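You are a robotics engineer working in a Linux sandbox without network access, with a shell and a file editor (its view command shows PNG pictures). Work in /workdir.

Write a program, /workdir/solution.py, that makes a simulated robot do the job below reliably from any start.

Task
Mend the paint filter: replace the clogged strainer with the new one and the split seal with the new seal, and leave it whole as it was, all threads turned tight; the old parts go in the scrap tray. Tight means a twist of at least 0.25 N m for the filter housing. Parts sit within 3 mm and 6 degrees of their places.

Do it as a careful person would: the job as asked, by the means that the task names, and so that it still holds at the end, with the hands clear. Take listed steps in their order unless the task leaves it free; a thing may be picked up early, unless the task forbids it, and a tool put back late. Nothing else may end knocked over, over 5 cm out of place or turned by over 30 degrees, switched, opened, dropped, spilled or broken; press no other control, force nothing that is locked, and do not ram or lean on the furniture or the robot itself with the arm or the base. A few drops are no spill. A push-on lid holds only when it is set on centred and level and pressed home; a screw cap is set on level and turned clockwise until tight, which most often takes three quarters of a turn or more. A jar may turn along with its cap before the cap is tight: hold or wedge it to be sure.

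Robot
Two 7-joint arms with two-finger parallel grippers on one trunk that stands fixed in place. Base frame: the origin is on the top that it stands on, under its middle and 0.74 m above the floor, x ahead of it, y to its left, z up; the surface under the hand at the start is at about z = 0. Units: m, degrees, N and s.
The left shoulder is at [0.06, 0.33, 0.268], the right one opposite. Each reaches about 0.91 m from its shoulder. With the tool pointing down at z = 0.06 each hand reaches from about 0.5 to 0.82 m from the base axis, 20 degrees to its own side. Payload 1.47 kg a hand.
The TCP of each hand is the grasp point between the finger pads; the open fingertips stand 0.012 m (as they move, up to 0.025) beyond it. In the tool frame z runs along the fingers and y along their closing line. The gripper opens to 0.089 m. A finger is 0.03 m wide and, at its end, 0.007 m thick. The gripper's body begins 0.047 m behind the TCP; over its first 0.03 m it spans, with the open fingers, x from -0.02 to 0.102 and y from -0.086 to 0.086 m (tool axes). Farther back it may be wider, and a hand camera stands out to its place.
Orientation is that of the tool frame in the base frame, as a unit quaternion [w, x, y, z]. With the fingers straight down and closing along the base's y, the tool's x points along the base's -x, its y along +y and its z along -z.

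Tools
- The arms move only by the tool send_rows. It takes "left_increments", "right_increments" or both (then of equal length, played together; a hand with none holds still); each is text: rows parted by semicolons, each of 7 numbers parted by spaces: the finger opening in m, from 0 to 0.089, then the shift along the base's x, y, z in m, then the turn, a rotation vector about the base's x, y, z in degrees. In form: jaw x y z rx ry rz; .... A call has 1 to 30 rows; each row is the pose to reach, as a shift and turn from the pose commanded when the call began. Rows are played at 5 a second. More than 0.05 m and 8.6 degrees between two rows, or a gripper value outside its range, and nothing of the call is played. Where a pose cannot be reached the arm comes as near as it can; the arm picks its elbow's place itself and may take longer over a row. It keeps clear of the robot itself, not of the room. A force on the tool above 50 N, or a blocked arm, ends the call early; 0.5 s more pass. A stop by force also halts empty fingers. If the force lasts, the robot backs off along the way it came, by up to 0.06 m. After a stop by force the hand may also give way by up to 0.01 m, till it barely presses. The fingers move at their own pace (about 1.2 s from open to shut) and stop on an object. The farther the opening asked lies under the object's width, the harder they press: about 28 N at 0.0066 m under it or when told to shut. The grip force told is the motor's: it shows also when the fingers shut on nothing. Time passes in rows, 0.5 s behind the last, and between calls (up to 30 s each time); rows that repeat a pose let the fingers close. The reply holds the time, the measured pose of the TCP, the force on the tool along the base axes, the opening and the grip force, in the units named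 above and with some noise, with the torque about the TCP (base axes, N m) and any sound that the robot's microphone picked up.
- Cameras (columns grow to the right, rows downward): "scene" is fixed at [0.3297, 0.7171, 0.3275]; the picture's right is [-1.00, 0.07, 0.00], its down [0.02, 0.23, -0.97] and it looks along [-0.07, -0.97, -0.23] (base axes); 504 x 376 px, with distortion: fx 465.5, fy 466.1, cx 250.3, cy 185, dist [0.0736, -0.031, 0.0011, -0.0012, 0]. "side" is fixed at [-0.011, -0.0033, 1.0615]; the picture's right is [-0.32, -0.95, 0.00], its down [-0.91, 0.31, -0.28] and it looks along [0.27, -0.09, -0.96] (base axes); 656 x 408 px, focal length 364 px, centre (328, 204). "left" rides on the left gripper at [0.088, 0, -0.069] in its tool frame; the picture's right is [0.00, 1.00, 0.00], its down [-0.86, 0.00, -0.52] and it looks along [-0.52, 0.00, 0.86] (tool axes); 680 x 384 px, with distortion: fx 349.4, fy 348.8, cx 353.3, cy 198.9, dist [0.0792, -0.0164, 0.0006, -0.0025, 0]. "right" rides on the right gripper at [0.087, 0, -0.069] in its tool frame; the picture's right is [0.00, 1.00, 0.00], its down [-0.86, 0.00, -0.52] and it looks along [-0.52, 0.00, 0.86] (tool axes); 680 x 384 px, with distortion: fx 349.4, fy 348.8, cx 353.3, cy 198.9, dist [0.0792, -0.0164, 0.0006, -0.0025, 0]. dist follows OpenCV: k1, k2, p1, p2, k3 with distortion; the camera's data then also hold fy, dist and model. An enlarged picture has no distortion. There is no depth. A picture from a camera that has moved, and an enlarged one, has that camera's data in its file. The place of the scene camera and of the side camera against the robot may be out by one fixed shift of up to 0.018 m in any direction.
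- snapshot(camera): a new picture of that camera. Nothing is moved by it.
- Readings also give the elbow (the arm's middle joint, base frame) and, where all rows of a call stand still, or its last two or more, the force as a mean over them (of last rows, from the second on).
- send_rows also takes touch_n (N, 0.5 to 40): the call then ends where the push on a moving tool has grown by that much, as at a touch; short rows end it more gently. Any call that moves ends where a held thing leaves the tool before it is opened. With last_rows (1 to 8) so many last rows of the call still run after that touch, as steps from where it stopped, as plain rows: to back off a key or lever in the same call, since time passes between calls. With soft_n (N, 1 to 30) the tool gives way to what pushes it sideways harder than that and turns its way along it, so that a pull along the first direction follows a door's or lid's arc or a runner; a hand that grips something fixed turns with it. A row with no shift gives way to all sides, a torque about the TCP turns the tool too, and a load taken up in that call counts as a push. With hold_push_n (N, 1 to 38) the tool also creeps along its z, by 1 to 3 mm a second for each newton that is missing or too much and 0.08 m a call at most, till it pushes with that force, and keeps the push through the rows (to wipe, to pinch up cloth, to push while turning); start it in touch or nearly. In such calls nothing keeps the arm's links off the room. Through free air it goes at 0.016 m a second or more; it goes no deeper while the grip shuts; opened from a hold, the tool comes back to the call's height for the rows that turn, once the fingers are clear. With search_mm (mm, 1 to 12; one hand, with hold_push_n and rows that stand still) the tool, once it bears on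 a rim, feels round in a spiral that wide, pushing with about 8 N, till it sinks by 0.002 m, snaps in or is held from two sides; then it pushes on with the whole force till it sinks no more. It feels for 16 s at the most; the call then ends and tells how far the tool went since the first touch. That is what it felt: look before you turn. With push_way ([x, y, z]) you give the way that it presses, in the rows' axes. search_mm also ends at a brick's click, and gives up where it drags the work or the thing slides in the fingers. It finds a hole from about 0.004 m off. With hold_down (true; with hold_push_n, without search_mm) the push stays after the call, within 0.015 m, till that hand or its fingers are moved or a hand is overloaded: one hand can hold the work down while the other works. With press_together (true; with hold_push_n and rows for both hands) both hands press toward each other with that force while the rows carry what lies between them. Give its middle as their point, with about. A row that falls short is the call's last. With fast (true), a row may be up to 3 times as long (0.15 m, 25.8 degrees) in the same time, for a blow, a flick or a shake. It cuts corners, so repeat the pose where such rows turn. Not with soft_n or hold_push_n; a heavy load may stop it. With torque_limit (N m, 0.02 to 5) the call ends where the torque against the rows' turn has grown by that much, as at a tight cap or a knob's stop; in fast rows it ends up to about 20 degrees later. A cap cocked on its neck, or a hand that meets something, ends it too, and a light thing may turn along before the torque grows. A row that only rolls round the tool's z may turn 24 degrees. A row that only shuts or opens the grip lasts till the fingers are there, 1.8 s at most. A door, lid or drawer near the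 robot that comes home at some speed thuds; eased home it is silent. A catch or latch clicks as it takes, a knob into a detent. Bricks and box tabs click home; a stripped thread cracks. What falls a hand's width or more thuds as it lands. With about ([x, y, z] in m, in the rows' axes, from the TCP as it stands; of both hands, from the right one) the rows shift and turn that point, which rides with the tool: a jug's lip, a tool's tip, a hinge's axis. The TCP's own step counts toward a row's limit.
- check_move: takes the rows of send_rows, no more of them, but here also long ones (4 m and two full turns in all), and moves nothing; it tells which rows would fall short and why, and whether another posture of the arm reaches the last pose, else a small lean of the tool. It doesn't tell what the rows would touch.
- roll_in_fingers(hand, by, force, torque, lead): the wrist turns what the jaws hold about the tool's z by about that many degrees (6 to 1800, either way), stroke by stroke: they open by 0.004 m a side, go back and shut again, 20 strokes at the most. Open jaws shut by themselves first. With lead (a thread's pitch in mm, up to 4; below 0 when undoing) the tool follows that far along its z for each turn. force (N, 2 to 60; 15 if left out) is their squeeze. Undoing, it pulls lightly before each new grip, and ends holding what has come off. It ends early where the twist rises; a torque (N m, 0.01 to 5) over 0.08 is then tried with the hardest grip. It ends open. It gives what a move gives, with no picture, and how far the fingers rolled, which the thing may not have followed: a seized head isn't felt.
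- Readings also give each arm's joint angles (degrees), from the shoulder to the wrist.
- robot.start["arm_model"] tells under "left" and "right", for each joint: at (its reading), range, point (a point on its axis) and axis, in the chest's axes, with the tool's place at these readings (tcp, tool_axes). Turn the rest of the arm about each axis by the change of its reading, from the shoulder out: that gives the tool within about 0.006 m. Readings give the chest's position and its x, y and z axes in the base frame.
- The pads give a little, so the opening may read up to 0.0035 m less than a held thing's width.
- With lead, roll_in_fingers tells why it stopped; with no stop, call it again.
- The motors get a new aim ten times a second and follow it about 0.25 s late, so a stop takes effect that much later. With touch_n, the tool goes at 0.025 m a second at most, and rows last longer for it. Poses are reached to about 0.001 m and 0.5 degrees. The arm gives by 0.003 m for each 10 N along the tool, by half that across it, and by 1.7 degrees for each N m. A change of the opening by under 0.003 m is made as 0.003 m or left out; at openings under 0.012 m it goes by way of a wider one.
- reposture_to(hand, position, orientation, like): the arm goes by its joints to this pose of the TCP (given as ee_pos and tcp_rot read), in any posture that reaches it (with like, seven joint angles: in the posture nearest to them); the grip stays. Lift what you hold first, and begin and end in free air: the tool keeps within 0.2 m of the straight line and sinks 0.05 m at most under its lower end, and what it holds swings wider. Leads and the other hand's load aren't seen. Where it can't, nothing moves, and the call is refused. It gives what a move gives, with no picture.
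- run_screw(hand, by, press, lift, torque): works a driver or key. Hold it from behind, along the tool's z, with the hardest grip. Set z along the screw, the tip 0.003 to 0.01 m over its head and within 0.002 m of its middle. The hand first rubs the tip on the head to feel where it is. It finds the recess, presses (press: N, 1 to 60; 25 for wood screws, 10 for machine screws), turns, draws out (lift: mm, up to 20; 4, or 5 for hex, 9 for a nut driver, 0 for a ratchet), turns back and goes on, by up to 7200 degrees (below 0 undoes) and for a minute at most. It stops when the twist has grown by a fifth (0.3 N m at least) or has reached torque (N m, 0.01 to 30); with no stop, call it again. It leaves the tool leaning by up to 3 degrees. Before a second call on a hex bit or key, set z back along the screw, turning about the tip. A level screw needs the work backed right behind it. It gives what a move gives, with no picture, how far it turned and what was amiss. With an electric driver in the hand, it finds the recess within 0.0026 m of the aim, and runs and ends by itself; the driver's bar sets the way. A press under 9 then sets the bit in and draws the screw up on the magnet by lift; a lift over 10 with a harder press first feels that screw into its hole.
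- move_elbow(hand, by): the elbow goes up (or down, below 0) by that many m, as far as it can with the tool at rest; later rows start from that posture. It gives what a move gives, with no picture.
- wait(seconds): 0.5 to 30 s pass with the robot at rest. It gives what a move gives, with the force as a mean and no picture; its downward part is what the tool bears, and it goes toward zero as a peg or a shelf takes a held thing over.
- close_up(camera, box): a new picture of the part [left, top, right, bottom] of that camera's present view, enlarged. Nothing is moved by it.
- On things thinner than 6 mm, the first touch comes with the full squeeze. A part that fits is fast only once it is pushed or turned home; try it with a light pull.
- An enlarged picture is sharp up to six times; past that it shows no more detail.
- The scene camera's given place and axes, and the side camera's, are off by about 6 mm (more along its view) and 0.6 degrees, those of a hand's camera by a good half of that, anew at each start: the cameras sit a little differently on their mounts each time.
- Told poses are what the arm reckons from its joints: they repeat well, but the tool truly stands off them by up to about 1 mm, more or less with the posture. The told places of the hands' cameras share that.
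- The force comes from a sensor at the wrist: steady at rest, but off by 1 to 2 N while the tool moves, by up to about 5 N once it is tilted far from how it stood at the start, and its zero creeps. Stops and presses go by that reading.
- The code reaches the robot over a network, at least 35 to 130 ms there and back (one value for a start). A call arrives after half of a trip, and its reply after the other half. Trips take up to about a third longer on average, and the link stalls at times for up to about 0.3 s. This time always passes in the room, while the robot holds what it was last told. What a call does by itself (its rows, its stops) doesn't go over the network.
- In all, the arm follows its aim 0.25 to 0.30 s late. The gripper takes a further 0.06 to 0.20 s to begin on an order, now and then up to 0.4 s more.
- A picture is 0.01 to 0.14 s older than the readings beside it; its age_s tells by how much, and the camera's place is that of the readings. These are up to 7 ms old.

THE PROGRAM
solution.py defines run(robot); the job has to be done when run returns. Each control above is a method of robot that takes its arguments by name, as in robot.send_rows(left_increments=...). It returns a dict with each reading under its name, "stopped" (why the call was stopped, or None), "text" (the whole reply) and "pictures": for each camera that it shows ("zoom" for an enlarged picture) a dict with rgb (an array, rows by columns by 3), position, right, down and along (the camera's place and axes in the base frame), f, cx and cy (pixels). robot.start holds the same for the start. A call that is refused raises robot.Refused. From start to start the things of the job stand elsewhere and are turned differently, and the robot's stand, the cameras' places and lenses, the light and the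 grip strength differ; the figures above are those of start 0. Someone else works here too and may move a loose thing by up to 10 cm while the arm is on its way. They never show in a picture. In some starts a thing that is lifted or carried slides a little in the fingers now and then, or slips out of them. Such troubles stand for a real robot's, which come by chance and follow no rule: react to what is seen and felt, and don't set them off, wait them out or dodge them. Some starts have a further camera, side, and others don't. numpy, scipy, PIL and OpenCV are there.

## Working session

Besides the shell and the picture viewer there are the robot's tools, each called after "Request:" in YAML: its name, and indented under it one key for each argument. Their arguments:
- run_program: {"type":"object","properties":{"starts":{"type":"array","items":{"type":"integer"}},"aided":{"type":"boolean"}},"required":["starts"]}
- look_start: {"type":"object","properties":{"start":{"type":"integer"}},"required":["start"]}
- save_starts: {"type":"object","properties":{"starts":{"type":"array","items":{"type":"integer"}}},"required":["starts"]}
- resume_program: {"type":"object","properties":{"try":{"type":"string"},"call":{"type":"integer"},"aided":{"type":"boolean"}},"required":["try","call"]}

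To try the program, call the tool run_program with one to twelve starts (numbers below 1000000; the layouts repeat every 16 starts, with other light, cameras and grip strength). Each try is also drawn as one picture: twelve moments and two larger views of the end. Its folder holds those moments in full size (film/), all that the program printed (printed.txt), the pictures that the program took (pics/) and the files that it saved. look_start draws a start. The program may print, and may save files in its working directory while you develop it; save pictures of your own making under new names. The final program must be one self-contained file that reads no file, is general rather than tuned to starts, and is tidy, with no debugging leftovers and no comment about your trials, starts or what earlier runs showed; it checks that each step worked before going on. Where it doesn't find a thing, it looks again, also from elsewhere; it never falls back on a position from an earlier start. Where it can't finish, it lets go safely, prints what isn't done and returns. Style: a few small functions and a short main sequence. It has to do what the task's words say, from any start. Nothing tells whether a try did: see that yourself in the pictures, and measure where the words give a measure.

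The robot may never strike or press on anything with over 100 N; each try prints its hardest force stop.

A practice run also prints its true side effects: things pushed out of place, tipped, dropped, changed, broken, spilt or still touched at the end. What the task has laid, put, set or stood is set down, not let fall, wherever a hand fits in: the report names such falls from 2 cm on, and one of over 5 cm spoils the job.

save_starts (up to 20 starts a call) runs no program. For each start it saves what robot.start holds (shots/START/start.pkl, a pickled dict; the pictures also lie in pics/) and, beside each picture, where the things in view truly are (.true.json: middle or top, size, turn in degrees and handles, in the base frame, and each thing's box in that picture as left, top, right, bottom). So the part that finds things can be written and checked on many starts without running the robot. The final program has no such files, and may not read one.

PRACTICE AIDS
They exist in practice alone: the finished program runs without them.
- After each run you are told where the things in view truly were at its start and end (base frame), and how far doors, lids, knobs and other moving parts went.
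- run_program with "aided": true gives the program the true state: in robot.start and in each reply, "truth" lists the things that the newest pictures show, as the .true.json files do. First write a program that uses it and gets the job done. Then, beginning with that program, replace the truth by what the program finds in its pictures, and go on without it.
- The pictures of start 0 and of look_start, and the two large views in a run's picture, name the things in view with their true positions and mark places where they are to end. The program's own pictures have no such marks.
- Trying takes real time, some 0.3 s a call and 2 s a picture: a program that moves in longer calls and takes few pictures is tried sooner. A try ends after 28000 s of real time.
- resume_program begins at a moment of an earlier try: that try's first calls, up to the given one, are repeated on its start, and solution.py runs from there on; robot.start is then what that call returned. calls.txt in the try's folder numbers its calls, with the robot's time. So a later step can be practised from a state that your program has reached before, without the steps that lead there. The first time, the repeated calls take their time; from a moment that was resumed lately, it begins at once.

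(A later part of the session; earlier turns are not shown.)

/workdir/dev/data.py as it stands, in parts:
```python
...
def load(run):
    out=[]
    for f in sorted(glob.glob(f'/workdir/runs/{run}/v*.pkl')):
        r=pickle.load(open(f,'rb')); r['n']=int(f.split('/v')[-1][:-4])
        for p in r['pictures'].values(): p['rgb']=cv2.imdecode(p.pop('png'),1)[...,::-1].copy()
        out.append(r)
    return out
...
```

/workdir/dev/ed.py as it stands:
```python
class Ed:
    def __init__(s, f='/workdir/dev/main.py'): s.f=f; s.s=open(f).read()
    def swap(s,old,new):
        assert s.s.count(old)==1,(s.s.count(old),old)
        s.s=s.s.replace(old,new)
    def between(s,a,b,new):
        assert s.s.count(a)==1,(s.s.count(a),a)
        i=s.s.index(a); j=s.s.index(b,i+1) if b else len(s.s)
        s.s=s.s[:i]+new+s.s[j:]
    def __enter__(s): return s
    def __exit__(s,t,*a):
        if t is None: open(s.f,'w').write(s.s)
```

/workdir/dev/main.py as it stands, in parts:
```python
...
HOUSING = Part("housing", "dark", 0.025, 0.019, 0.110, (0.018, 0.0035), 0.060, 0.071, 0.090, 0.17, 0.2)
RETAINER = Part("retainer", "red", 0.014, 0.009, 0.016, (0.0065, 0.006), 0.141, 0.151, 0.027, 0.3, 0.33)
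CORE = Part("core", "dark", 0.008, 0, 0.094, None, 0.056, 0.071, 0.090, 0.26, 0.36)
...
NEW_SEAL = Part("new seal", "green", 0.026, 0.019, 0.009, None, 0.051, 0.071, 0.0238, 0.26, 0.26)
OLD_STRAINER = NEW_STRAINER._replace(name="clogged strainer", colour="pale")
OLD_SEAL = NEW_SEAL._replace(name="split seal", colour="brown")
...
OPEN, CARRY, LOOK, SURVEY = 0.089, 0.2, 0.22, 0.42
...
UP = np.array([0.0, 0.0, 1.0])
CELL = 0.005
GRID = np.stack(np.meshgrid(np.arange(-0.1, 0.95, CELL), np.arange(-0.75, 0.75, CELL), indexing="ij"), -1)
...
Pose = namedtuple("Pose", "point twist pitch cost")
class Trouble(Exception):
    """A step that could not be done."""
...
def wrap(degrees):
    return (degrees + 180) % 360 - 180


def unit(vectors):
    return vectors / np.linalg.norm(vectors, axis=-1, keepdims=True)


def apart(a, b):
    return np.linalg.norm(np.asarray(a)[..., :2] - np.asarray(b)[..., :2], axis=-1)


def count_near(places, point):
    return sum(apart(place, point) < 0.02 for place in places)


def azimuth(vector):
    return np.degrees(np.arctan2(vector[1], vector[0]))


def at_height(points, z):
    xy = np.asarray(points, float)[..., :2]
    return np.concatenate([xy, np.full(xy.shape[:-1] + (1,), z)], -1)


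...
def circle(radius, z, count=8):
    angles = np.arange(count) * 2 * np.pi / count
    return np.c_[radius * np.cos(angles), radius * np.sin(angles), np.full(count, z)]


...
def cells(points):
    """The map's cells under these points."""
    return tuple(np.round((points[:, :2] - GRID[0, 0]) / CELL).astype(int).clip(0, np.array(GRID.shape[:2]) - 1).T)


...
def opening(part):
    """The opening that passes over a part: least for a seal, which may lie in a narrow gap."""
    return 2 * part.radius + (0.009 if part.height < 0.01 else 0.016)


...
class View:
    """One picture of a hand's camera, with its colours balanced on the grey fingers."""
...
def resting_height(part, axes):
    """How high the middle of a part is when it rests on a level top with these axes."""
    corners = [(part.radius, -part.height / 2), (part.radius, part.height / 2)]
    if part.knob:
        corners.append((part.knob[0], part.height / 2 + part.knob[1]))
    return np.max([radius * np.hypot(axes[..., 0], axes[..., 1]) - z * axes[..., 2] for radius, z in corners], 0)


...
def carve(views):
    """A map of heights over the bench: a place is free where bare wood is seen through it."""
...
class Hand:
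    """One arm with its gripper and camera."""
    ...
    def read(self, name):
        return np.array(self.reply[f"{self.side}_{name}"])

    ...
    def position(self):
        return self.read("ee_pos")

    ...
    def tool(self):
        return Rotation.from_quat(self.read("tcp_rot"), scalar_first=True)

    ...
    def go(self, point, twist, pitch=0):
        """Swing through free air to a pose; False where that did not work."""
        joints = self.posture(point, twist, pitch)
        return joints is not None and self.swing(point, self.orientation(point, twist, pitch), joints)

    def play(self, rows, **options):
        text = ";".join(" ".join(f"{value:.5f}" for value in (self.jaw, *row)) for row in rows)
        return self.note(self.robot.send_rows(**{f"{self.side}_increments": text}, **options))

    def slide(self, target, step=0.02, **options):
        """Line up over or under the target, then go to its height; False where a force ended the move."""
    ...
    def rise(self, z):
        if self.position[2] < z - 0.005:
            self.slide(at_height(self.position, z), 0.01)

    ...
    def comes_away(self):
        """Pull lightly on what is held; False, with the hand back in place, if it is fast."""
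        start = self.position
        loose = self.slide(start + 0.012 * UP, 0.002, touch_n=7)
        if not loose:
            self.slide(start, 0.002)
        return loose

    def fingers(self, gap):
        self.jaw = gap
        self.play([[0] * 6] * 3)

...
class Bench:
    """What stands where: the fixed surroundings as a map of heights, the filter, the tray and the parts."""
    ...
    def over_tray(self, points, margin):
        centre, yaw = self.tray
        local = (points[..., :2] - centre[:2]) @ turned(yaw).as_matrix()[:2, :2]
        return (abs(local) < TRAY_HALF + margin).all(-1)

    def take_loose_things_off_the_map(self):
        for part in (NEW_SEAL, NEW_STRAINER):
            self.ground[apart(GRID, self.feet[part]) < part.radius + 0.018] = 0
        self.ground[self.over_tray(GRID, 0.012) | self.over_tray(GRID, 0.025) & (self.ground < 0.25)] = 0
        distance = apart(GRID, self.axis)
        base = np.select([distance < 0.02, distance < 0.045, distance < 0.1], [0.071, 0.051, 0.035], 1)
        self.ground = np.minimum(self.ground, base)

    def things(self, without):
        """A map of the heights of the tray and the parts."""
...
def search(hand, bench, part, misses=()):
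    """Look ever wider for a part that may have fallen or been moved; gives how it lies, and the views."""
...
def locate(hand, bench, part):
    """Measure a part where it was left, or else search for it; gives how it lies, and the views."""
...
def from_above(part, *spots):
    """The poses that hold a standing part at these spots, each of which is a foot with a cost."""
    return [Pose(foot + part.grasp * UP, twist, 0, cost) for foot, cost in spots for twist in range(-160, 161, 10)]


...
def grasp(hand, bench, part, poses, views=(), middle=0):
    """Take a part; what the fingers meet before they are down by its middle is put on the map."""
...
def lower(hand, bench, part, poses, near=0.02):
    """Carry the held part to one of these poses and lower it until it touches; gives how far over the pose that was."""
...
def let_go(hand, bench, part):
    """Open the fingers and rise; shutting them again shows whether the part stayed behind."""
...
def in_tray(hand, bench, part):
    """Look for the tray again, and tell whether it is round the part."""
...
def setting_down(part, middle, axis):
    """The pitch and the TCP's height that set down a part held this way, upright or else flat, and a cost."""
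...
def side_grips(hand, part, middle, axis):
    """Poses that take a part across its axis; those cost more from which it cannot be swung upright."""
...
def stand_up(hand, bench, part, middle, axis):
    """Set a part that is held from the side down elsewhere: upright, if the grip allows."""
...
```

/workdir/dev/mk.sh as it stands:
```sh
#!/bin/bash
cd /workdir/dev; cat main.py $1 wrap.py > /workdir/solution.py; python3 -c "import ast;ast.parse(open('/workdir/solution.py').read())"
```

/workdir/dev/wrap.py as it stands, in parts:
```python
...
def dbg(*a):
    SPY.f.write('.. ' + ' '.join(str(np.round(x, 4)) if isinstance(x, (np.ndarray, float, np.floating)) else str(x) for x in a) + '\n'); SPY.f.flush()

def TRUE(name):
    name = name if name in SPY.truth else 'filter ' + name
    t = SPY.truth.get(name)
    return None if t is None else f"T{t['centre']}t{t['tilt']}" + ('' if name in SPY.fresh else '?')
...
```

```bash
cd /workdir; grep -E "left the tool" runs/036_start120/log.txt | sed -E 's/0\.00000/0/g; s/ +/ /g' | cut -c1-330; grep -E "^.. grasp new seal" runs/036_start120/log.txt; ls runs/036_start120 | tr '\n' ' ' | cut -c1-600
```

```text
#258 t=488.7 send_rows ['0 0 0 0.19790 0.32434 0.34354 -0.47974 /21'] p=[0.4145, -0.0724, 0.0739] F=[0.1, -0.4, -0.1] Tz=-0.01 gap=0.0063 g=1.2 q=[48, 24, 0, 112, 0, 44, -11] stopped in row 6 (left hand): the held thing left the tool; the commanded pose is now the measured one
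#286 t=540.6 send_rows ['0 0 0 0.19900 -0.15545 -0.04579 -0.45523 /21'] p=[0.4239, -0.0632, 0.0712] F=[-0.5, -0.6, 0.2] Tz=-0.01 gap=0.0147 g=1.6 q=[45, 24, 2, 113, -1, 43, -10] stopped in row 5 (left hand): the held thing left the tool; the commanded pose is now the measured one
#315 t=589.3 send_rows ['0 0 0 0.19940 -0.03828 0.32183 -0.24086 /21'] p=[0.4266, -0.0555, 0.0727] F=[0.3, -0.4, -0.1] Tz=-0.02 gap=0.0267 g=1.4 q=[47, 24, -1, 113, 1, 43, 149] stopped in row 5 (left hand): the held thing left the tool; the commanded pose is now the measured one
#343 t=641.6 send_rows ['0 0 0 0.19910 -0.03153 0.15898 0.41926 /21'] p=[0.4146, -0.0575, 0.0729] F=[0.3, -0.6, 0.1] Tz=-0.02 gap=0.0324 g=1.3 q=[48, 23, 0, 115, 1, 43, 160] stopped in row 5 (left hand): the held thing left the tool; the commanded pose is now the measured one
#371 t=693.8 send_rows ['0 0 0 0.20030 -0.03247 0.15870 0.38094 /22'] p=[0.4173, -0.0511, 0.0735] F=[-0.5, -0.4, -0.4] Tz=-0.02 gap=0.0069 g=1.3 q=[47, 22, 0, 116, 0, 43, 160] stopped in row 6 (left hand): the held thing left the tool; the commanded pose is now the measured one
#399 t=745.7 send_rows ['0 0 0 0.20030 -0.44687 0.15351 -0.07270 /22'] p=[0.4225, -0.0451, 0.0721] F=[0.1, -0.6, 0.1] Tz=-0.02 gap=0.0225 g=1.0 q=[46, 22, 0, 116, 0, 42, 160] stopped in row 6 (left hand): the held thing left the tool; the commanded pose is now the measured one
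#427 t=797.6 send_rows ['0 0 0 0.19930 -0.12644 0.39335 -0.05523 /21'] p=[0.4118, -0.0473, 0.0736] F=[0.0, -0.6, -0.4] Tz=-0.01 gap=0.0165 g=1.3 q=[47, 21, 0, 117, 0, 42, 150] stopped in row 6 (left hand): the held thing left the tool; the commanded pose is now the measured one
#455 t=849.1 send_rows ['0 0 0 0.19970 -0.22569 0.28342 0.10528 /21'] p=[0.4202, -0.0446, 0.072] F=[-0.3, -0.2, -0.4] Tz=-0.02 gap=0.0168 g=1.2 q=[46, 22, 0, 116, 0, 42, 160] stopped in row 5 (left hand): the held thing left the tool; the commanded pose is now the measured one
#483 t=894.3 send_rows ['0 0 0 0.19920 0.13814 0.08466 0.29972 /21'] p=[0.4117, -0.0455, 0.0733] F=[0.2, -0.6, -0.3] Tz=-0.02 gap=0.0111 g=1.2 q=[43, 21, 4, 117, -2, 42, -159] stopped in row 6 (left hand): the held thing left the tool; the commanded pose is now the measured one
#511 t=939.8 send_rows ['0 0 0 0.20000 0.06241 0.09616 0.10792 /22'] p=[0.4123, -0.035, 0.0707] F=[0.1, -0.5, -0.4] Tz=-0.03 gap=0.0228 g=1.3 q=[45, 20, 1, 119, 0, 41, 160] stopped in row 5 (left hand): the held thing left the tool; the commanded pose is now the measured one
#539 t=985.4 send_rows ['0 0 0 0.19990 -0.05387 -0.22270 0.09692 /21'] p=[0.3998, -0.0375, 0.0725] F=[0.0, -0.5, -0.3] Tz=-0.02 gap=0.0216 g=1.4 q=[45, 19, 3, 121, -2, 41, -158] stopped in row 5 (left hand): the held thing left the tool; the commanded pose is now the measured one
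#567 t=1037.4 send_rows ['0 0 0 0.20020 -0.36061 -0.03414 -0.17576 /22'] p=[0.4028, -0.0256, 0.0711] F=[0.3, -0.8, -0.4] Tz=-0.02 gap=0.0183 g=1.1 q=[43, 18, 3, 123, -2, 40, -159] stopped in row 6 (left hand): the held thing left the tool; the commanded pose is now the measured one
#595 t=1083.4 send_rows ['0 0 0 0.19910 0 -0 0.11551 /21'] p=[0.3964, -0.0311, 0.0725] F=[0.0, -0.9, -0.4] Tz=-0.02 gap=0.0096 g=1.4 q=[48, 17, -1, 123, 0, 40, 160] stopped in row 5 (left hand): the held thing left the tool; the commanded pose is now the measured one
.. grasp new seal False off [-0.3  0.1  0.7] F [-0.091  -0.5017 -1.2   ]
.. grasp new seal True off [3.8397 2.3978 2.1   ] F [-1.4283 -4.6776 -3.3015]
.. grasp new seal True off [ 0.0864 -0.9625  1.    ] F [ 0.552   0.6041 -2.602 ]
.. grasp new seal True off [0.0825 0.0465 0.6   ] F [-0.3648 -0.1909 -0.3008]
.. grasp new seal True off [ 0.19   -0.4873  0.9   ] F [-0.6866 -0.1691 -0.2001]
.. grasp new seal True off [-0.1607  0.1048 -0.3   ] F [-0.1993 -0.3007  0.0993]
.. grasp new seal True off [ 0.363  -0.0107 -0.3   ] F [-0.5058 -0.335  -0.2049]
.. grasp new seal True off [0.2101 0.0281 0.7   ] F [-0.4871 -0.1138  0.0989]
.. grasp new seal True off [ 0.2433 -0.3611  0.3   ] F [-0.5889 -0.1497 -0.2019]
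.. grasp new seal True off [-0.3166  0.4719  0.8   ] F [-0.1811 -0.1322 -0.1994]
.. grasp new seal True off [-1.0086 -0.7626  0.    ] F [-0.6294 -0.0606  0.101 ]
.. grasp new seal True off [0.1907 0.0612 0.1   ] F [-0.5486 -0.8425  0.2987]
.. grasp new seal True off [ 0.7521 -0.2193 -0.2   ] F [-0.3082 -0.4062 -0.0032]
.. grasp new seal True off [-0.2725  0.2326  0.9   ] F [-0.4365 -0.5094  0.3   ]
calls.txt film.png log.txt printed.txt solution.py v000.pkl v005.pkl v008.pkl v011.pkl v014.pkl v017.pkl v020.pkl v023.pkl v026.pkl v029.pkl v032.pkl v036.pkl v039.pkl v042.pkl v045.pkl v048.pkl v051.pkl v054.pkl v057.pkl v060.pkl v063.pkl v066.pkl v069.pkl v146.pkl v149.pkl v152.pkl v184.pkl v187.pkl v190.pkl v197.pkl v200.pkl v203.pkl v217.pkl v220.pkl v223.pkl v226.pkl v229.pkl v232.pkl v236.pkl v239.pkl v242.pkl v245.pkl v248.pkl v251.pkl v264.pkl v267.pkl v270.pkl v273.pkl v276.pkl v279.pkl v292.pkl v295.pkl v298.pkl v301.pkl v304.pkl v307.pkl v321.pkl v324.pkl v327.pkl v330.pkl v333.pkl 
```

View /workdir/runs/036_start120/film.png

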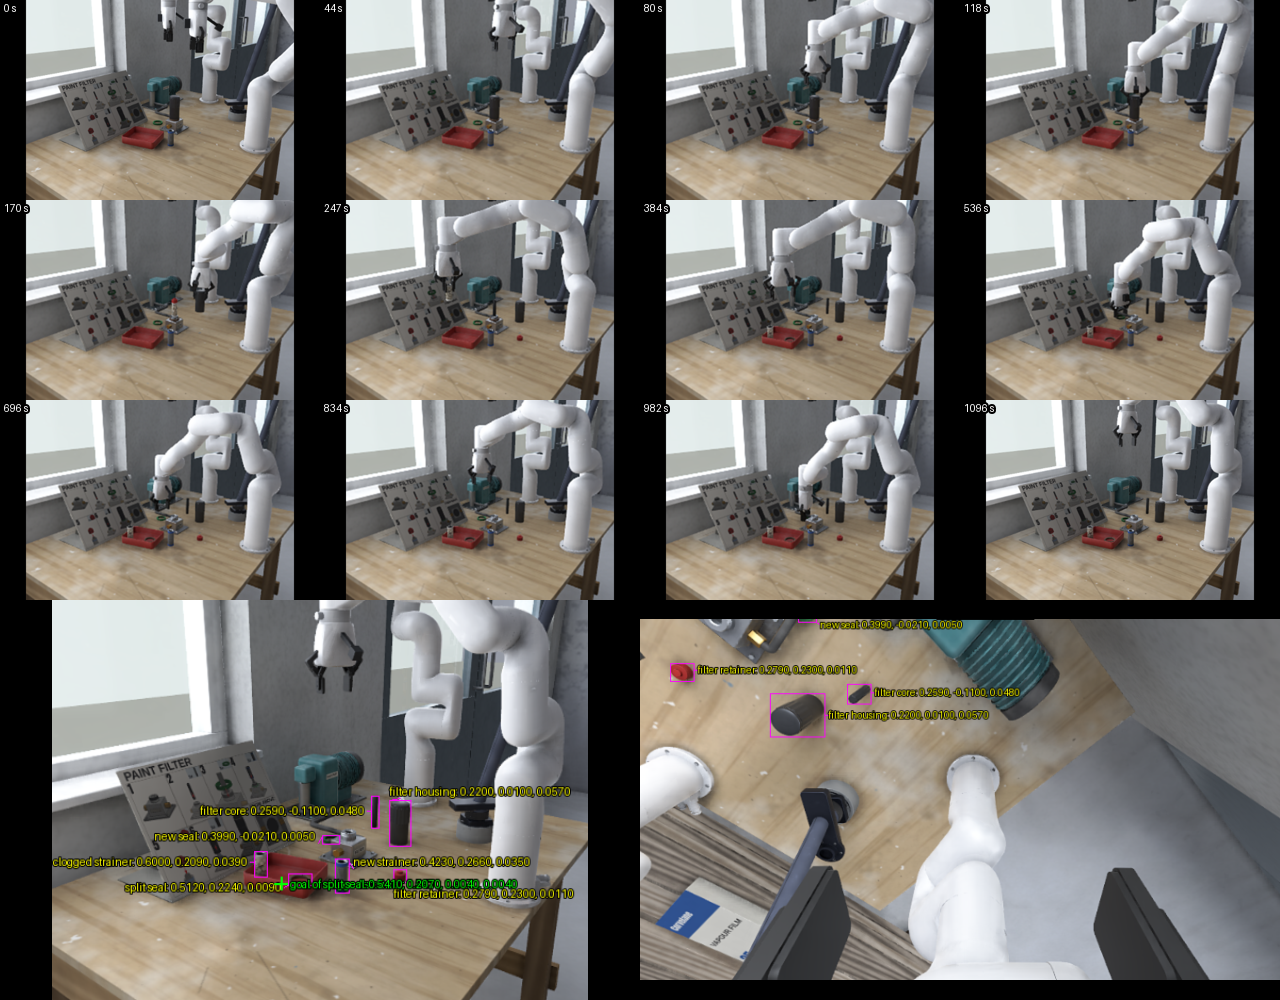

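```bash
cd /workdir; cat > solution.py <<'EOF'
import numpy as np
def tr(r):
    t = r.get("truth"); t = t["things"] if isinstance(t, dict) else t
    return [(x.get("centre"), x.get("size"), x.get("tilt")) for x in t if x["name"] == "new seal" and "centre" in x]
def run(robot):
    r = robot.start
    print(r["left_ee_pos"], r["left_tcp_rot"], r["left_finger_gap"], r["left_grip_force"])
    print(tr(robot.snapshot(camera="left")))
    for k in range(10):
        r = robot.send_rows(left_increments="0 0 0 0.005 0 0 0")
        print(r["clock"], r["left_ee_pos"], r["left_contact_force"], r["left_finger_gap"], r["left_grip_force"], r["stopped"], tr(robot.snapshot(camera="left")))
        if r["stopped"]: break
EOF
```

```text
(no output)
```

Request:
resume_program:
  try: "036_start120"
  call: 314
  aided: true

```text
start 120: the program ran to its end; ended at 594 s after 13 calls; force stops 0; side effects: none; picture: runs/037_start120/film.png
truly, at the start (base frame, m): new seal middle [0.45, 0.015, 0.005], turned -160.0 degrees; new strainer middle [0.423, 0.266, 0.035], turned 136.0 degrees; filter housing middle [0.375, 0.092, 0.117], turned -135.0 degrees; split seal middle [0.375, 0.092, 0.056], turned -135.0 degrees; scrap tray top [0.541, 0.207, 0.004], turned -31.0 degrees
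truly, at the end (base frame, m): filter core middle [0.259, -0.11, 0.048], turned -163.0 degrees; new seal middle [0.417, -0.059, 0.005], turned -153.0 degrees; new strainer middle [0.423, 0.266, 0.035], turned 136.0 degrees; filter retainer middle [0.279, 0.23, 0.011], turned -123.0 degrees; filter housing middle [0.22, 0.01, 0.057], turned -51.0 degrees; clogged strainer middle [0.6, 0.209, 0.039], turned 169.0 degrees; split seal middle [0.512, 0.224, 0.009], turned -1.0 degrees; scrap tray top [0.541, 0.207, 0.004], turned -31.0 degrees; scrap tray middle [0.541, 0.207, 0.018], turned -31.0 degrees; leaflet middle [0.712, 0.062, 0.133], turned -133.0 degrees
[0.4271, -0.0559, 0.0245] [0.002, 0.617, 0.787, 0.002] 0.0516 27.1
[([0.427, -0.056, 0.005], [0.052, 0.052, 0.009], 0)]
588.7 [0.4269, -0.0557, 0.0298] [0.0, -0.6, -0.2] 0.0516 27.2 None [([0.427, -0.056, 0.01], [0.052, 0.052, 0.009], 0)]
589.6 [0.4268, -0.0556, 0.0343] [0.2, -0.6, -0.1] 0.0516 26.9 None [([0.427, -0.056, 0.014], [0.052, 0.052, 0.009], 0)]
590.5 [0.4264, -0.055, 0.0364] [1.1, -0.9, -5.8] 0.0516 27.8 None [([0.426, -0.055, 0.017], [0.052, 0.052, 0.009], 0)]
591.4 [0.4257, -0.0544, 0.0366] [2.4, -2.7, -15.4] 0.0516 27.0 None [([0.426, -0.055, 0.017], [0.052, 0.052, 0.009], 0)]
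592.4 [0.4252, -0.0535, 0.0378] [3.5, -4.1, -21.8] 0.0516 26.8 None [([0.425, -0.054, 0.017], [0.052, 0.052, 0.009], 2)]
593.5 [0.4273, -0.0568, 0.0566] [0.1, -0.3, 0.4] 0.0381 1.6 stopped in row 1 (left hand): the held thing left the tool; the commanded pose is now the measured one [([0.417, -0.059, 0.005], [0.052, 0.052, 0.009], 0)]
```

```bash
cd /workdir; cp dev/final_v1.py solution.py; python3 - <<'EOF'
import pickle,cv2,numpy as np
ims=[]
for n in (236,239,242,245,248,251):
    r=pickle.load(open(f'runs/036_start120/v{n}.pkl','rb'))
    ims.append(cv2.resize(cv2.imdecode(r['pictures']['left']['png'],1),(510,288)))
cv2.imwrite('tmp/s120.png',np.vstack([np.hstack(ims[:3]),np.hstack(ims[3:])]))
EOF
```

```text
(no output)
```

View /workdir/tmp/s120.png

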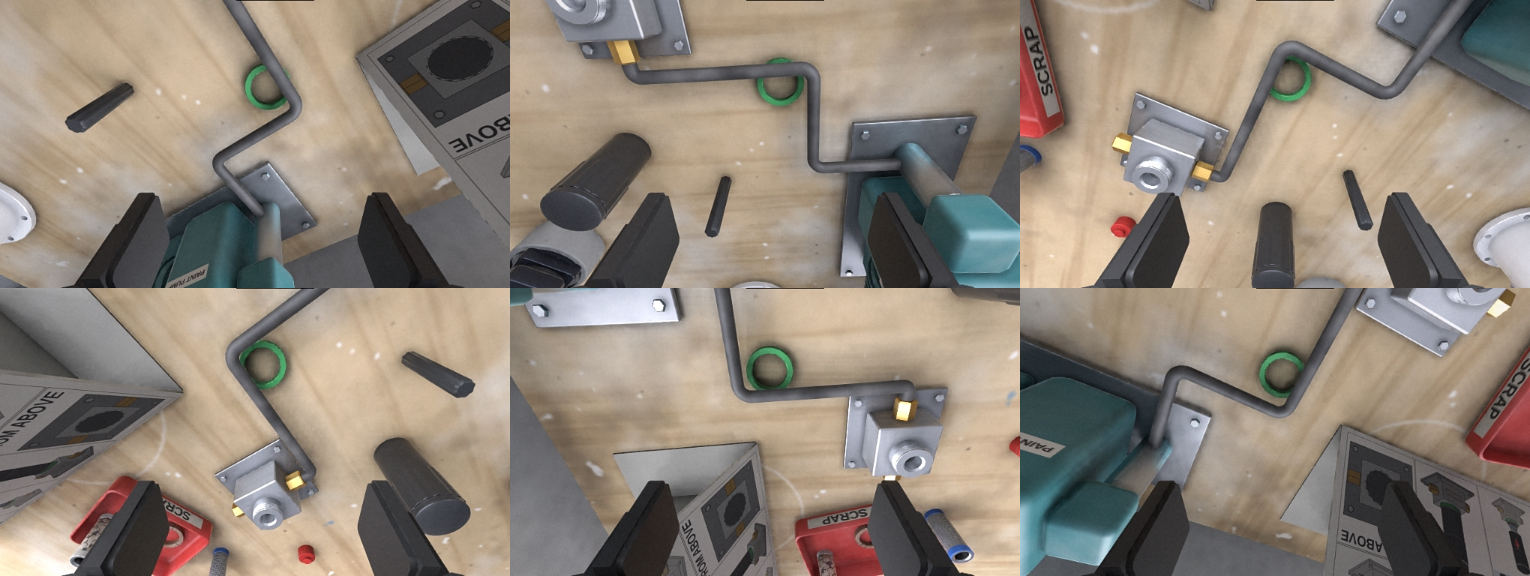

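```bash
cd /workdir/dev; cat xlib.py | head -40; cat x.sh; ls bench; cat > /tmp/m.py <<'EOF'
import sys,pickle,glob
exec(open('/workdir/dev/main.py').read()); dbg=lambda *a:None; TRUE=lambda n:None
def load(run,lo,hi,bias=(0,0,0)):
    vs=[]
    for f in sorted(glob.glob(f'/workdir/runs/{run}/v*.pkl')):
        n=int(f[-7:-4])
        if lo<=n<=hi:
            r=pickle.load(open(f,'rb')); side=list(r['pictures'])[0]; p=r['pictures'][side]; p['rgb']=cv2.imdecode(p['png'],1)[...,::-1]
            L=r['last']; vs.append(View(p,np.array(L[side+'_ee_pos']),Rotation.from_quat(L[side+'_tcp_rot'],scalar_first=True),L[side+'_finger_gap'],bias))
    return vs
if __name__=='__main__':
    b=Bench(load('036_start120',5,32)); b.take_loose_things_off_the_map()
    near=carve(load('036_start120',236,251))
    ims=[]
    for g in (b.ground,near):
        im=cv2.applyColorMap((np.clip(g/0.1,0,1)*255).astype(np.uint8),cv2.COLORMAP_JET)
        i,j=cells(np.array([[0.25,-0.25],[0.6,0.15]])); im=cv2.resize(im[i[0]:i[1],j[0]:j[1]],None,fx=8,fy=8,interpolation=0)
        for p in [(0.414,-0.074),(0.427,-0.056),(0.412,-0.048),(0.396,-0.032)]:
            cv2.circle(im,(int((p[1]+0.25)/CELL*8+4),int((p[0]-0.25)/CELL*8+4)),int(0.026/CELL*8),(255,255,255),1)
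        ims.append(im)
    cv2.imwrite('/workdir/tmp/m.png',np.hstack(ims))
EOF
python3 /tmp/m.py
```

```text
import numpy as np, cv2, json, pickle
from scipy.spatial.transform import Rotation as Rot

def down(yaw):
    return Rot.from_euler('z', yaw, degrees=True) * Rot.from_quat([0, 1, 0, 0])

class Arm:
    def __init__(s, robot, hand):
        s.robot, s.hand = robot, hand
        s.r = robot.start
        s.jaw = 0.089 if s.r[hand+'_grip_force'] < 1 and s.r[hand+'_finger_gap']>0.085 else (0.0 if s.r[hand+'_grip_force']>1 else s.r[hand+'_finger_gap'])
        s.f = open('log.txt','a')
        s.cp, s.cr = s.pos, s.rot
    @property
    def pos(s): return np.array(s.r[s.hand+'_ee_pos'])
    @property
    def rot(s):
        w,x,y,z = s.r[s.hand+'_tcp_rot']; return Rot.from_quat([x,y,z,w])
    @property
    def yaw(s):
        x = s.rot.apply([-1,0,0]); return np.degrees(np.arctan2(x[1],x[0]))
    def note(s, tag, r, show=True):
        s.r = r; h=s.hand
        s.f.write('== '+tag+'\n'+r['text']+'\n'); s.f.flush()
        extra=[l for l in r['text'].split('\n') if not l.startswith(('left_','right_','chest','clock','stopped','stops so','left joints','right joints'))]
        if show: print(f"#{s.robot._n} {tag} t={r['clock']} p={r[h+'_ee_pos']} yaw={s.yaw:.1f} F={r[h+'_contact_force']} T={r[h+'_torque']} gap={r[h+'_finger_gap']} g={r[h+'_grip_force']} stop={r['stopped']}".replace(' stop=None','').replace('the force on the tool changed by as much as was asked','TOUCH').replace("; the commanded pose now lies on the row's line, as far along as the tool got",'').replace('; the commanded pose is now the measured one',''), ' | '.join(extra), r.get(h+'_mean force',''))
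        return r
    def rows(s, rows, tag='rows', show=True, **k):
        txt = '; '.join(' '.join(f'{v:.5f}' for v in row) for row in rows)
        r = s.note(tag, s.robot.send_rows(**{s.hand+'_increments': txt}, **k), show)
        if r['stopped'] or 'hold_push_n' in k or 'soft_n' in k: s.cp, s.cr = s.pos, s.rot
        else: s.cp = s.cp+np.array(rows[-1][1:4]); s.cr = Rot.from_rotvec(rows[-1][4:7],degrees=True)*s.cr
        return r
    def sync(s):
        s.note('wait', s.robot.wait(seconds=0.5)); s.cp, s.cr = s.pos, s.rot
    def go(s, p=None, yaw=None, jaw=None, step=0.04, tag='go', rot=None, **k):
        if jaw is not None: s.jaw = jaw
        p = s.cp if p is None else np.array(p, float)
        d = p - s.cp
        if rot is not None:
#!/bin/bash
cat /workdir/dev/xlib.py - > /workdir/solution.py
b1.py
b2.py
b3.py
b4.py
b5.py
b6.py
b7.py
c1.py
exp.py
prof.py
r2.py
```

View /workdir/tmp/m.png

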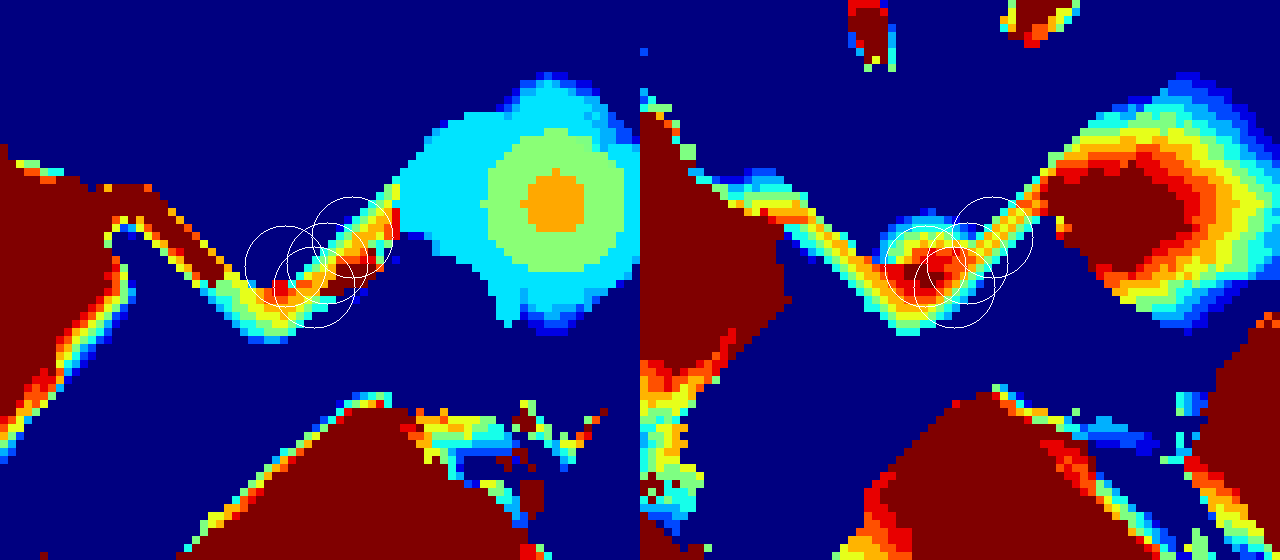

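```bash
cd /workdir/runs; grep -H "left the tool" */log.txt | grep -v "^036_start120" | sed -E 's/^([^\/]*)\/log.txt:(#[0-9]+) t=[0-9.]+ ([a-z_]+) .* p=(\[[^]]*\]).* gap=([0-9.]+) g=([0-9.]+).*/\1 \2 \3 \4 \5 \6/' | awk '$NF>4'; echo; grep -h "left the tool" */log.txt | wc -l; grep -H "REFUSED" */log.txt | grep -v reposture | cut -c1-220 | tail
```

```text
015_start4 #92 send_rows [0.2802, 0.2301, 0.1946] 0.0 8.8
017_start17 #276 reposture_to [0.4153, 0.1061, 0.2641] 0.0 23.4
017_start24 #186 send_rows [0.3009, 0.3799, 0.2349] 0.0 23.5
017_start24 #216 send_rows [0.2998, 0.3797, 0.1637] 0.0 22.0
018_start34 #175 send_rows [0.2895, -0.0904, 0.2606] 0.0 22.5
018_start46 #199 reposture_to [0.4855, -0.018, 0.2643] 0.0 23.4
019_start49 #213 reposture_to [0.4596, -0.1105, 0.2916] 0.0 21.8
019_start49 #356 send_rows [0.4599, -0.1095, 0.1764] 0.0 22.5
020_start52 #163 send_rows [0.2192, 0.1256, 0.0966] 0.0 22.3
023_start76 #699 send_rows [0.2993, -0.1669, 0.0873] 0.036 27.6
026_start80 #705 send_rows [0.1941, 0.0701, 0.1424] 0.0547 27.2
026_start82 #473 reposture_to [0.1922, -0.0861, 0.253] 0.0 22.1
026_start82 #560 reposture_to [0.3606, 0.0588, 0.2907] 0.0 21.1
026_start82 #1397 send_rows [0.1999, -0.1101, 0.264] 0.0 17.5
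026_start84 #192 send_rows [0.2596, -0.1101, 0.1265] 0.0 21.3
029_start95 #141 reposture_to [0.2829, -0.155, 0.2769] 0.0 23.0
029_start95 #192 send_rows [0.3402, -0.17, 0.1258] 0.0 21.7
029_start95 #478 reposture_to [0.2816, -0.0783, 0.2766] 0.0 22.6
029_start95 #931 reposture_to [0.4469, -0.0163, 0.2648] 0.0 22.5
029_start95 #978 reposture_to [0.4081, -0.0374, 0.265] 0.0 22.0
035_start114 #275 send_rows [0.4762, 0.1836, 0.2263] 0.0 16.9
036_start121 #136 send_rows [0.5192, 0.0501, 0.2052] 0.0 16.1
036_start128 #269 send_rows [0.3391, -0.2189, 0.2643] 0.0 13.5
036_start131 #111 send_rows [0.2498, -0.2189, 0.1588] 0.0492 28.0

44
036_start131/log.txt:#113 send_rows {'left_increments': '0.06600 0.00000 0.00000 0.06130 -0.09385 -0.17135 119.17644 /8'} REFUSED row 1 steps farther than a row can; nothing moved
036_start131/log.txt:#115 send_rows {'left_increments': '0.07800 0.00000 0.00000 0.26130 -0.09385 -0.17135 119.17644 /28'} REFUSED row 1 steps farther than a row can; nothing moved
```

```bash
cd /workdir/dev; cp main.py main_v8.py; python3 - <<'EOF'
from ed import Ed
with Ed() as e:
    e.swap('''        """Keep a move's reply; False if the move was stopped."""
        self.reply = reply
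''','''        """Keep a move's reply, and give up a turn that was cut short; False if the move was stopped."""
        self.reply = reply
        if (self.aim * self.tool.inv()).magnitude() > 0.1:
            self.aim = self.tool
''')
    e.between('    def comes_away(self):','    def fingers','''    def comes_away(self, height):
        """Pull lightly on what is held; False, with the hand back in place, if it is fast."""
        start = self.position
        loose = self.slide(start + height * UP, 0.002, touch_n=7)
        if not loose:
            self.slide(start, 0.002)
        return loose

    def drag(self, way):
        """Draw what is held over the bench, along the pads and then across them; False if something barred the way."""
        along = unit(at_height(self.tool.apply([1, 0, 0]), 0))
        legs = along * (along @ way), way - along * (along @ way)
        return all([self.play([[*shift, 0, 0, 0] for shift in np.linspace(0, leg + 0.001 * UP, 25)], touch_n=6)
                    for leg in legs])

''')
    e.between('    def free_spots(self','    def tray_spots','''    def room(self, part):
        """A map of the distances from anything but this part."""
        taken = (self.ground + self.things(without=part) > 0) | self.over_tray(GRID, 0)
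        return ndimage.distance_transform_edt(~taken) * CELL

    def way_out(self, part, point):
        """The level shift that brings a part from this point onto open bench."""
        places = GRID[(self.room(part) > 0.05) & (apart(GRID, point) > 0.02)]
        return at_height(places[apart(places, point).argmin()] - point[:2], 0)

    def free_spots(self, hand, part, near, far):
        """Bare places this near and far from the shoulder, each with a cost: least for room, close to the filter."""
        room, spots = self.room(part)[::4, ::4], at_height(GRID[::4, ::4], 0)
        reach = apart(spots, hand.base)
        costs = 0.08 * apart(spots, self.axis) - np.minimum(room, 0.1)
        usable = (near < reach) & (reach < far) & (spots[..., 0] > 0.2) & (room > 0.035)
        return sorted(zip(spots[usable], costs[usable]), key=lambda spot: spot[1])

''')
    e.swap('''def park(hand, bench, part):
''','''def draw_out(hand, bench, part):
    """Draw a part from under something and let go; if a finger bars the way, go on with a grip at its front."""
    z = hand.position[2]
    if not hand.drag(bench.way_out(part, hand.position)):
        way = bench.way_out(part, hand.position)
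        front = at_height(hand.position + 0.012 * unit(way), z)
        twist = azimuth(way) - azimuth(front[:2] - hand.base)
        dbg('barred', hand.position, way, TRUE(part.name))
        let_go(hand, bench, part)
        if not grasp(hand, bench, part, [Pose(front, wrap(twist + turn), 0, 0) for turn in (-10, 0, 10, 170, 180, 190)]):
            return
        hand.drag(way)
    let_go(hand, bench, part)


def lift(hand, bench, part):
    """Raise a part a little; False if it is caught. On the bench it is then drawn out, to be taken afresh."""
    if hand.comes_away(0.03):
        return True
    dbg('caught', part.name, hand.position)
    if not bench.feet[part][2]:
        draw_out(hand, bench, part)
    return False


def park(hand, bench, part):
''')
    e.swap("        if hand.comes_away():\n","        if hand.comes_away(0.012):\n")
    e.between('def stand_up(','def withdraw','''def stand_up(hand, bench, part, middle, axis):
    """Set a part that is held from the side down elsewhere, upright if the grip allows; False if it is caught."""
    pitch, height, _ = setting_down(part, *hand.tool.inv().apply([middle - hand.position, axis]))
    dbg('tip', part.name, pitch, height, _)
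    if not lift(hand, bench, part):
        return False
    poses = [Pose(at_height(spot, height), twist, pitch, cost + 0.5 * (apart(spot, middle) < 0.08))
             for spot, cost in bench.free_spots(hand, part, 0.38, 0.58)[::3] for twist in (-90, -65, 65, 90)]
    lower(hand, bench, part, poses)
    let_go(hand, bench, part)
    hand.rise(CARRY + 0.07)
    hand.go(hand.position, np.sign(hand.twist) * 90)
    return True


def move(hand, bench, part, put):
    """Take a part and put it somewhere, starting afresh whenever it was missed, caught, lost or misplaced."""
    misses = []
    for attempt in range(14):
        try:
            find, views = search(hand, bench, part, misses) if attempt else locate(hand, bench, part)
            score, middle, axis, floor = find
            rests = score > part.sure and middle[2] < resting_height(part, axis) + 0.012
            if put is scrap and rests and (part is OLD_SEAL or attempt > 4) and in_tray(hand, bench, part):
                return
            if axis is UP and 0.215 < apart(middle, hand.base) < 0.69 and count_near(misses, middle) % 3 == 0:
                if not grasp(hand, bench, part, from_above(part, (middle - part.height / 2 * UP, 0)), views):
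                    misses.append(middle)
                elif (floor or lift(hand, bench, part)) and put(hand, bench, part):
                    return
            elif not (grasp(hand, bench, part, side_grips(hand, part, middle, axis), views, middle[2])
                      and stand_up(hand, bench, part, middle, axis)):
                misses.append(middle)
        except Slipped:
            bench.feet[part] = at_height(hand.position, 0)
            dbg('slipped', part.name, hand.position)
        hand.fingers(opening(part))
    raise Trouble(f"the {part.name} could not be put in its place")


''')
    e.swap('''    if not bench.feet[part][2]:
        draw_out''','''    if apart(hand.position, bench.axis) > 0.06:
        draw_out''')
EOF
grep -E "^.. axis" ../runs/036_start120/log.txt
cat > res120.py <<'EOF'

# ---- practice: rebuild the state of an earlier try and do one step ----
import pickle, glob
def _load(run, lo, hi):
    vs = []
    for f in sorted(glob.glob(f'/workdir/runs/{run}/v*.pkl')):
        if lo <= int(f[-7:-4]) <= hi:
            r = pickle.load(open(f, 'rb')); side = list(r['pictures'])[0]; p = r['pictures'][side]; p['rgb'] = cv2.imdecode(p['png'], 1)[..., ::-1]
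            L = r['last']; vs.append(View(p, np.array(L[side + '_ee_pos']), Rotation.from_quat(L[side + '_tcp_rot'], scalar_first=True), L[side + '_finger_gap']))
    return vs
def run(robot):
    first = pickle.load(open('/workdir/runs/036_start120/v000.pkl', 'rb'))
    robot.start = dict(robot.start); robot.start['arm_model'] = first['arm_model']
    hand = Hand(robot, 'left'); hand.bias = np.array(BIAS)
    bench = Bench(_load('036_start120', 5, 32)); bench.take_loose_things_off_the_map(); bench.axis = np.array(AXIS)
    bench.feet.update({HOUSING: np.array([0.22, 0.01, 0]), RETAINER: np.array([0.279, 0.23, 0]), CORE: np.array([0.259, -0.11, 0]),
                       OLD_STRAINER: np.array([0.6, 0.209, 0]), OLD_SEAL: np.array([0.512, 0.224, 0]), NEW_SEAL: at_height(hand.position, 0)})
    try: move(hand, bench, NEW_SEAL, insert)
    except Trouble as t: print('Stopped', t)
EOF
```

```text
.. axis [0.375  0.0927 0.06  ] bias [ 0.001  -0.0003  0.    ] T[0.375, 0.092, 0.117]t0
.. axis [0.3755 0.0925 0.06  ] bias [ 0.001  -0.0003  0.    ] T[0.375, 0.092, 0.117]t0
```

```bash
cd /workdir/dev; echo "AXIS, BIAS = (0.3755, 0.0925, 0.06), (0.001, -0.0003, 0)" >> res120.py; ./mk.sh res120.py; grep -nE "^#(213|261|289|318|346|374) " ../runs/036_start120/log.txt | cut -c1-140
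```

```text
242:#213 t=424.9 send_rows ['0.08900 0.00000 0.00000 0.00000 0.00000 0.00000 0.00000 /3'] p=[0.4497, 0.0157, 0.2196] F=[0.2, -0.1, -0.2] Tz=
288:#261 t=496.6 send_rows ['0.08900 0.00000 0.00000 0.00000 0.00000 0.00000 0.00000 /3'] p=[0.4145, -0.0722, 0.22] F=[0.1, -0.7, -0.2] Tz=-
317:#289 t=548.0 send_rows ['0.08900 0.00000 0.00000 0.00000 0.00000 0.00000 0.00000 /3'] p=[0.4238, -0.0633, 0.2203] F=[-0.2, -0.8, 0.0] Tz
347:#318 t=597.2 send_rows ['0.08900 0.00000 0.00000 0.00000 0.00000 0.00000 0.00000 /3'] p=[0.4266, -0.055, 0.22] F=[-0.1, -0.4, 0.1] Tz=-0
376:#346 t=649.5 send_rows ['0.08900 0.00000 0.00000 0.00000 0.00000 0.00000 0.00000 /3'] p=[0.4148, -0.0571, 0.2202] F=[0.0, -0.9, -0.4] Tz
405:#374 t=701.4 send_rows ['0.08900 0.00000 0.00000 0.00000 0.00000 0.00000 0.00000 /3'] p=[0.4173, -0.0509, 0.2204] F=[-0.1, -0.9, 0.1] Tz
```

Request:
resume_program:
  try: "036_start120"
  call: 213
  aided: true

```text
start 120: the program ran to its end; ended at 735 s after 148 calls; force stops 0; side effects: none; picture: runs/038_start120/film.png
truly, at the start (base frame, m): new seal middle [0.45, 0.015, 0.005], turned -160.0 degrees; new strainer middle [0.423, 0.266, 0.035], turned 136.0 degrees; filter housing middle [0.375, 0.092, 0.117], turned -135.0 degrees; split seal middle [0.375, 0.092, 0.056], turned -135.0 degrees; scrap tray top [0.541, 0.207, 0.004], turned -31.0 degrees
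truly, at the end (base frame, m): filter core middle [0.259, -0.11, 0.048], turned -163.0 degrees; new seal middle [0.375, 0.092, 0.056], turned -149.0 degrees; new strainer middle [0.423, 0.266, 0.035], turned 136.0 degrees; filter retainer middle [0.279, 0.23, 0.011], turned -123.0 degrees; filter housing middle [0.22, 0.01, 0.057], turned -51.0 degrees; clogged strainer middle [0.6, 0.209, 0.039], turned 169.0 degrees; split seal middle [0.512, 0.224, 0.009], turned -1.0 degrees; scrap tray top [0.541, 0.207, 0.004], turned -31.0 degrees; scrap tray middle [0.541, 0.207, 0.018], turned -31.0 degrees; leaflet middle [0.712, 0.062, 0.133], turned -133.0 degrees
```

Request:
resume_program:
  try: "036_start120"
  call: 289
  aided: true

```text
start 120: the program ran to its end; ended at 1254 s after 316 calls; force stops 0; side effects: none; picture: runs/039_start120/film.png
truly, at the start (base frame, m): new seal middle [0.45, 0.015, 0.005], turned -160.0 degrees; new strainer middle [0.423, 0.266, 0.035], turned 136.0 degrees; filter housing middle [0.375, 0.092, 0.117], turned -135.0 degrees; split seal middle [0.375, 0.092, 0.056], turned -135.0 degrees; scrap tray top [0.541, 0.207, 0.004], turned -31.0 degrees
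truly, at the end (base frame, m): filter core middle [0.259, -0.11, 0.048], turned -163.0 degrees; new seal middle [0.374, 0.093, 0.056], turned 48.0 degrees; new strainer middle [0.423, 0.266, 0.035], turned 136.0 degrees; filter retainer middle [0.279, 0.23, 0.011], turned -123.0 degrees; filter housing middle [0.22, 0.01, 0.057], turned -51.0 degrees; clogged strainer middle [0.6, 0.209, 0.039], turned 169.0 degrees; split seal middle [0.512, 0.224, 0.009], turned -1.0 degrees; scrap tray top [0.541, 0.207, 0.004], turned -31.0 degrees; scrap tray middle [0.541, 0.207, 0.018], turned -31.0 degrees; leaflet middle [0.712, 0.062, 0.133], turned -133.0 degrees
```

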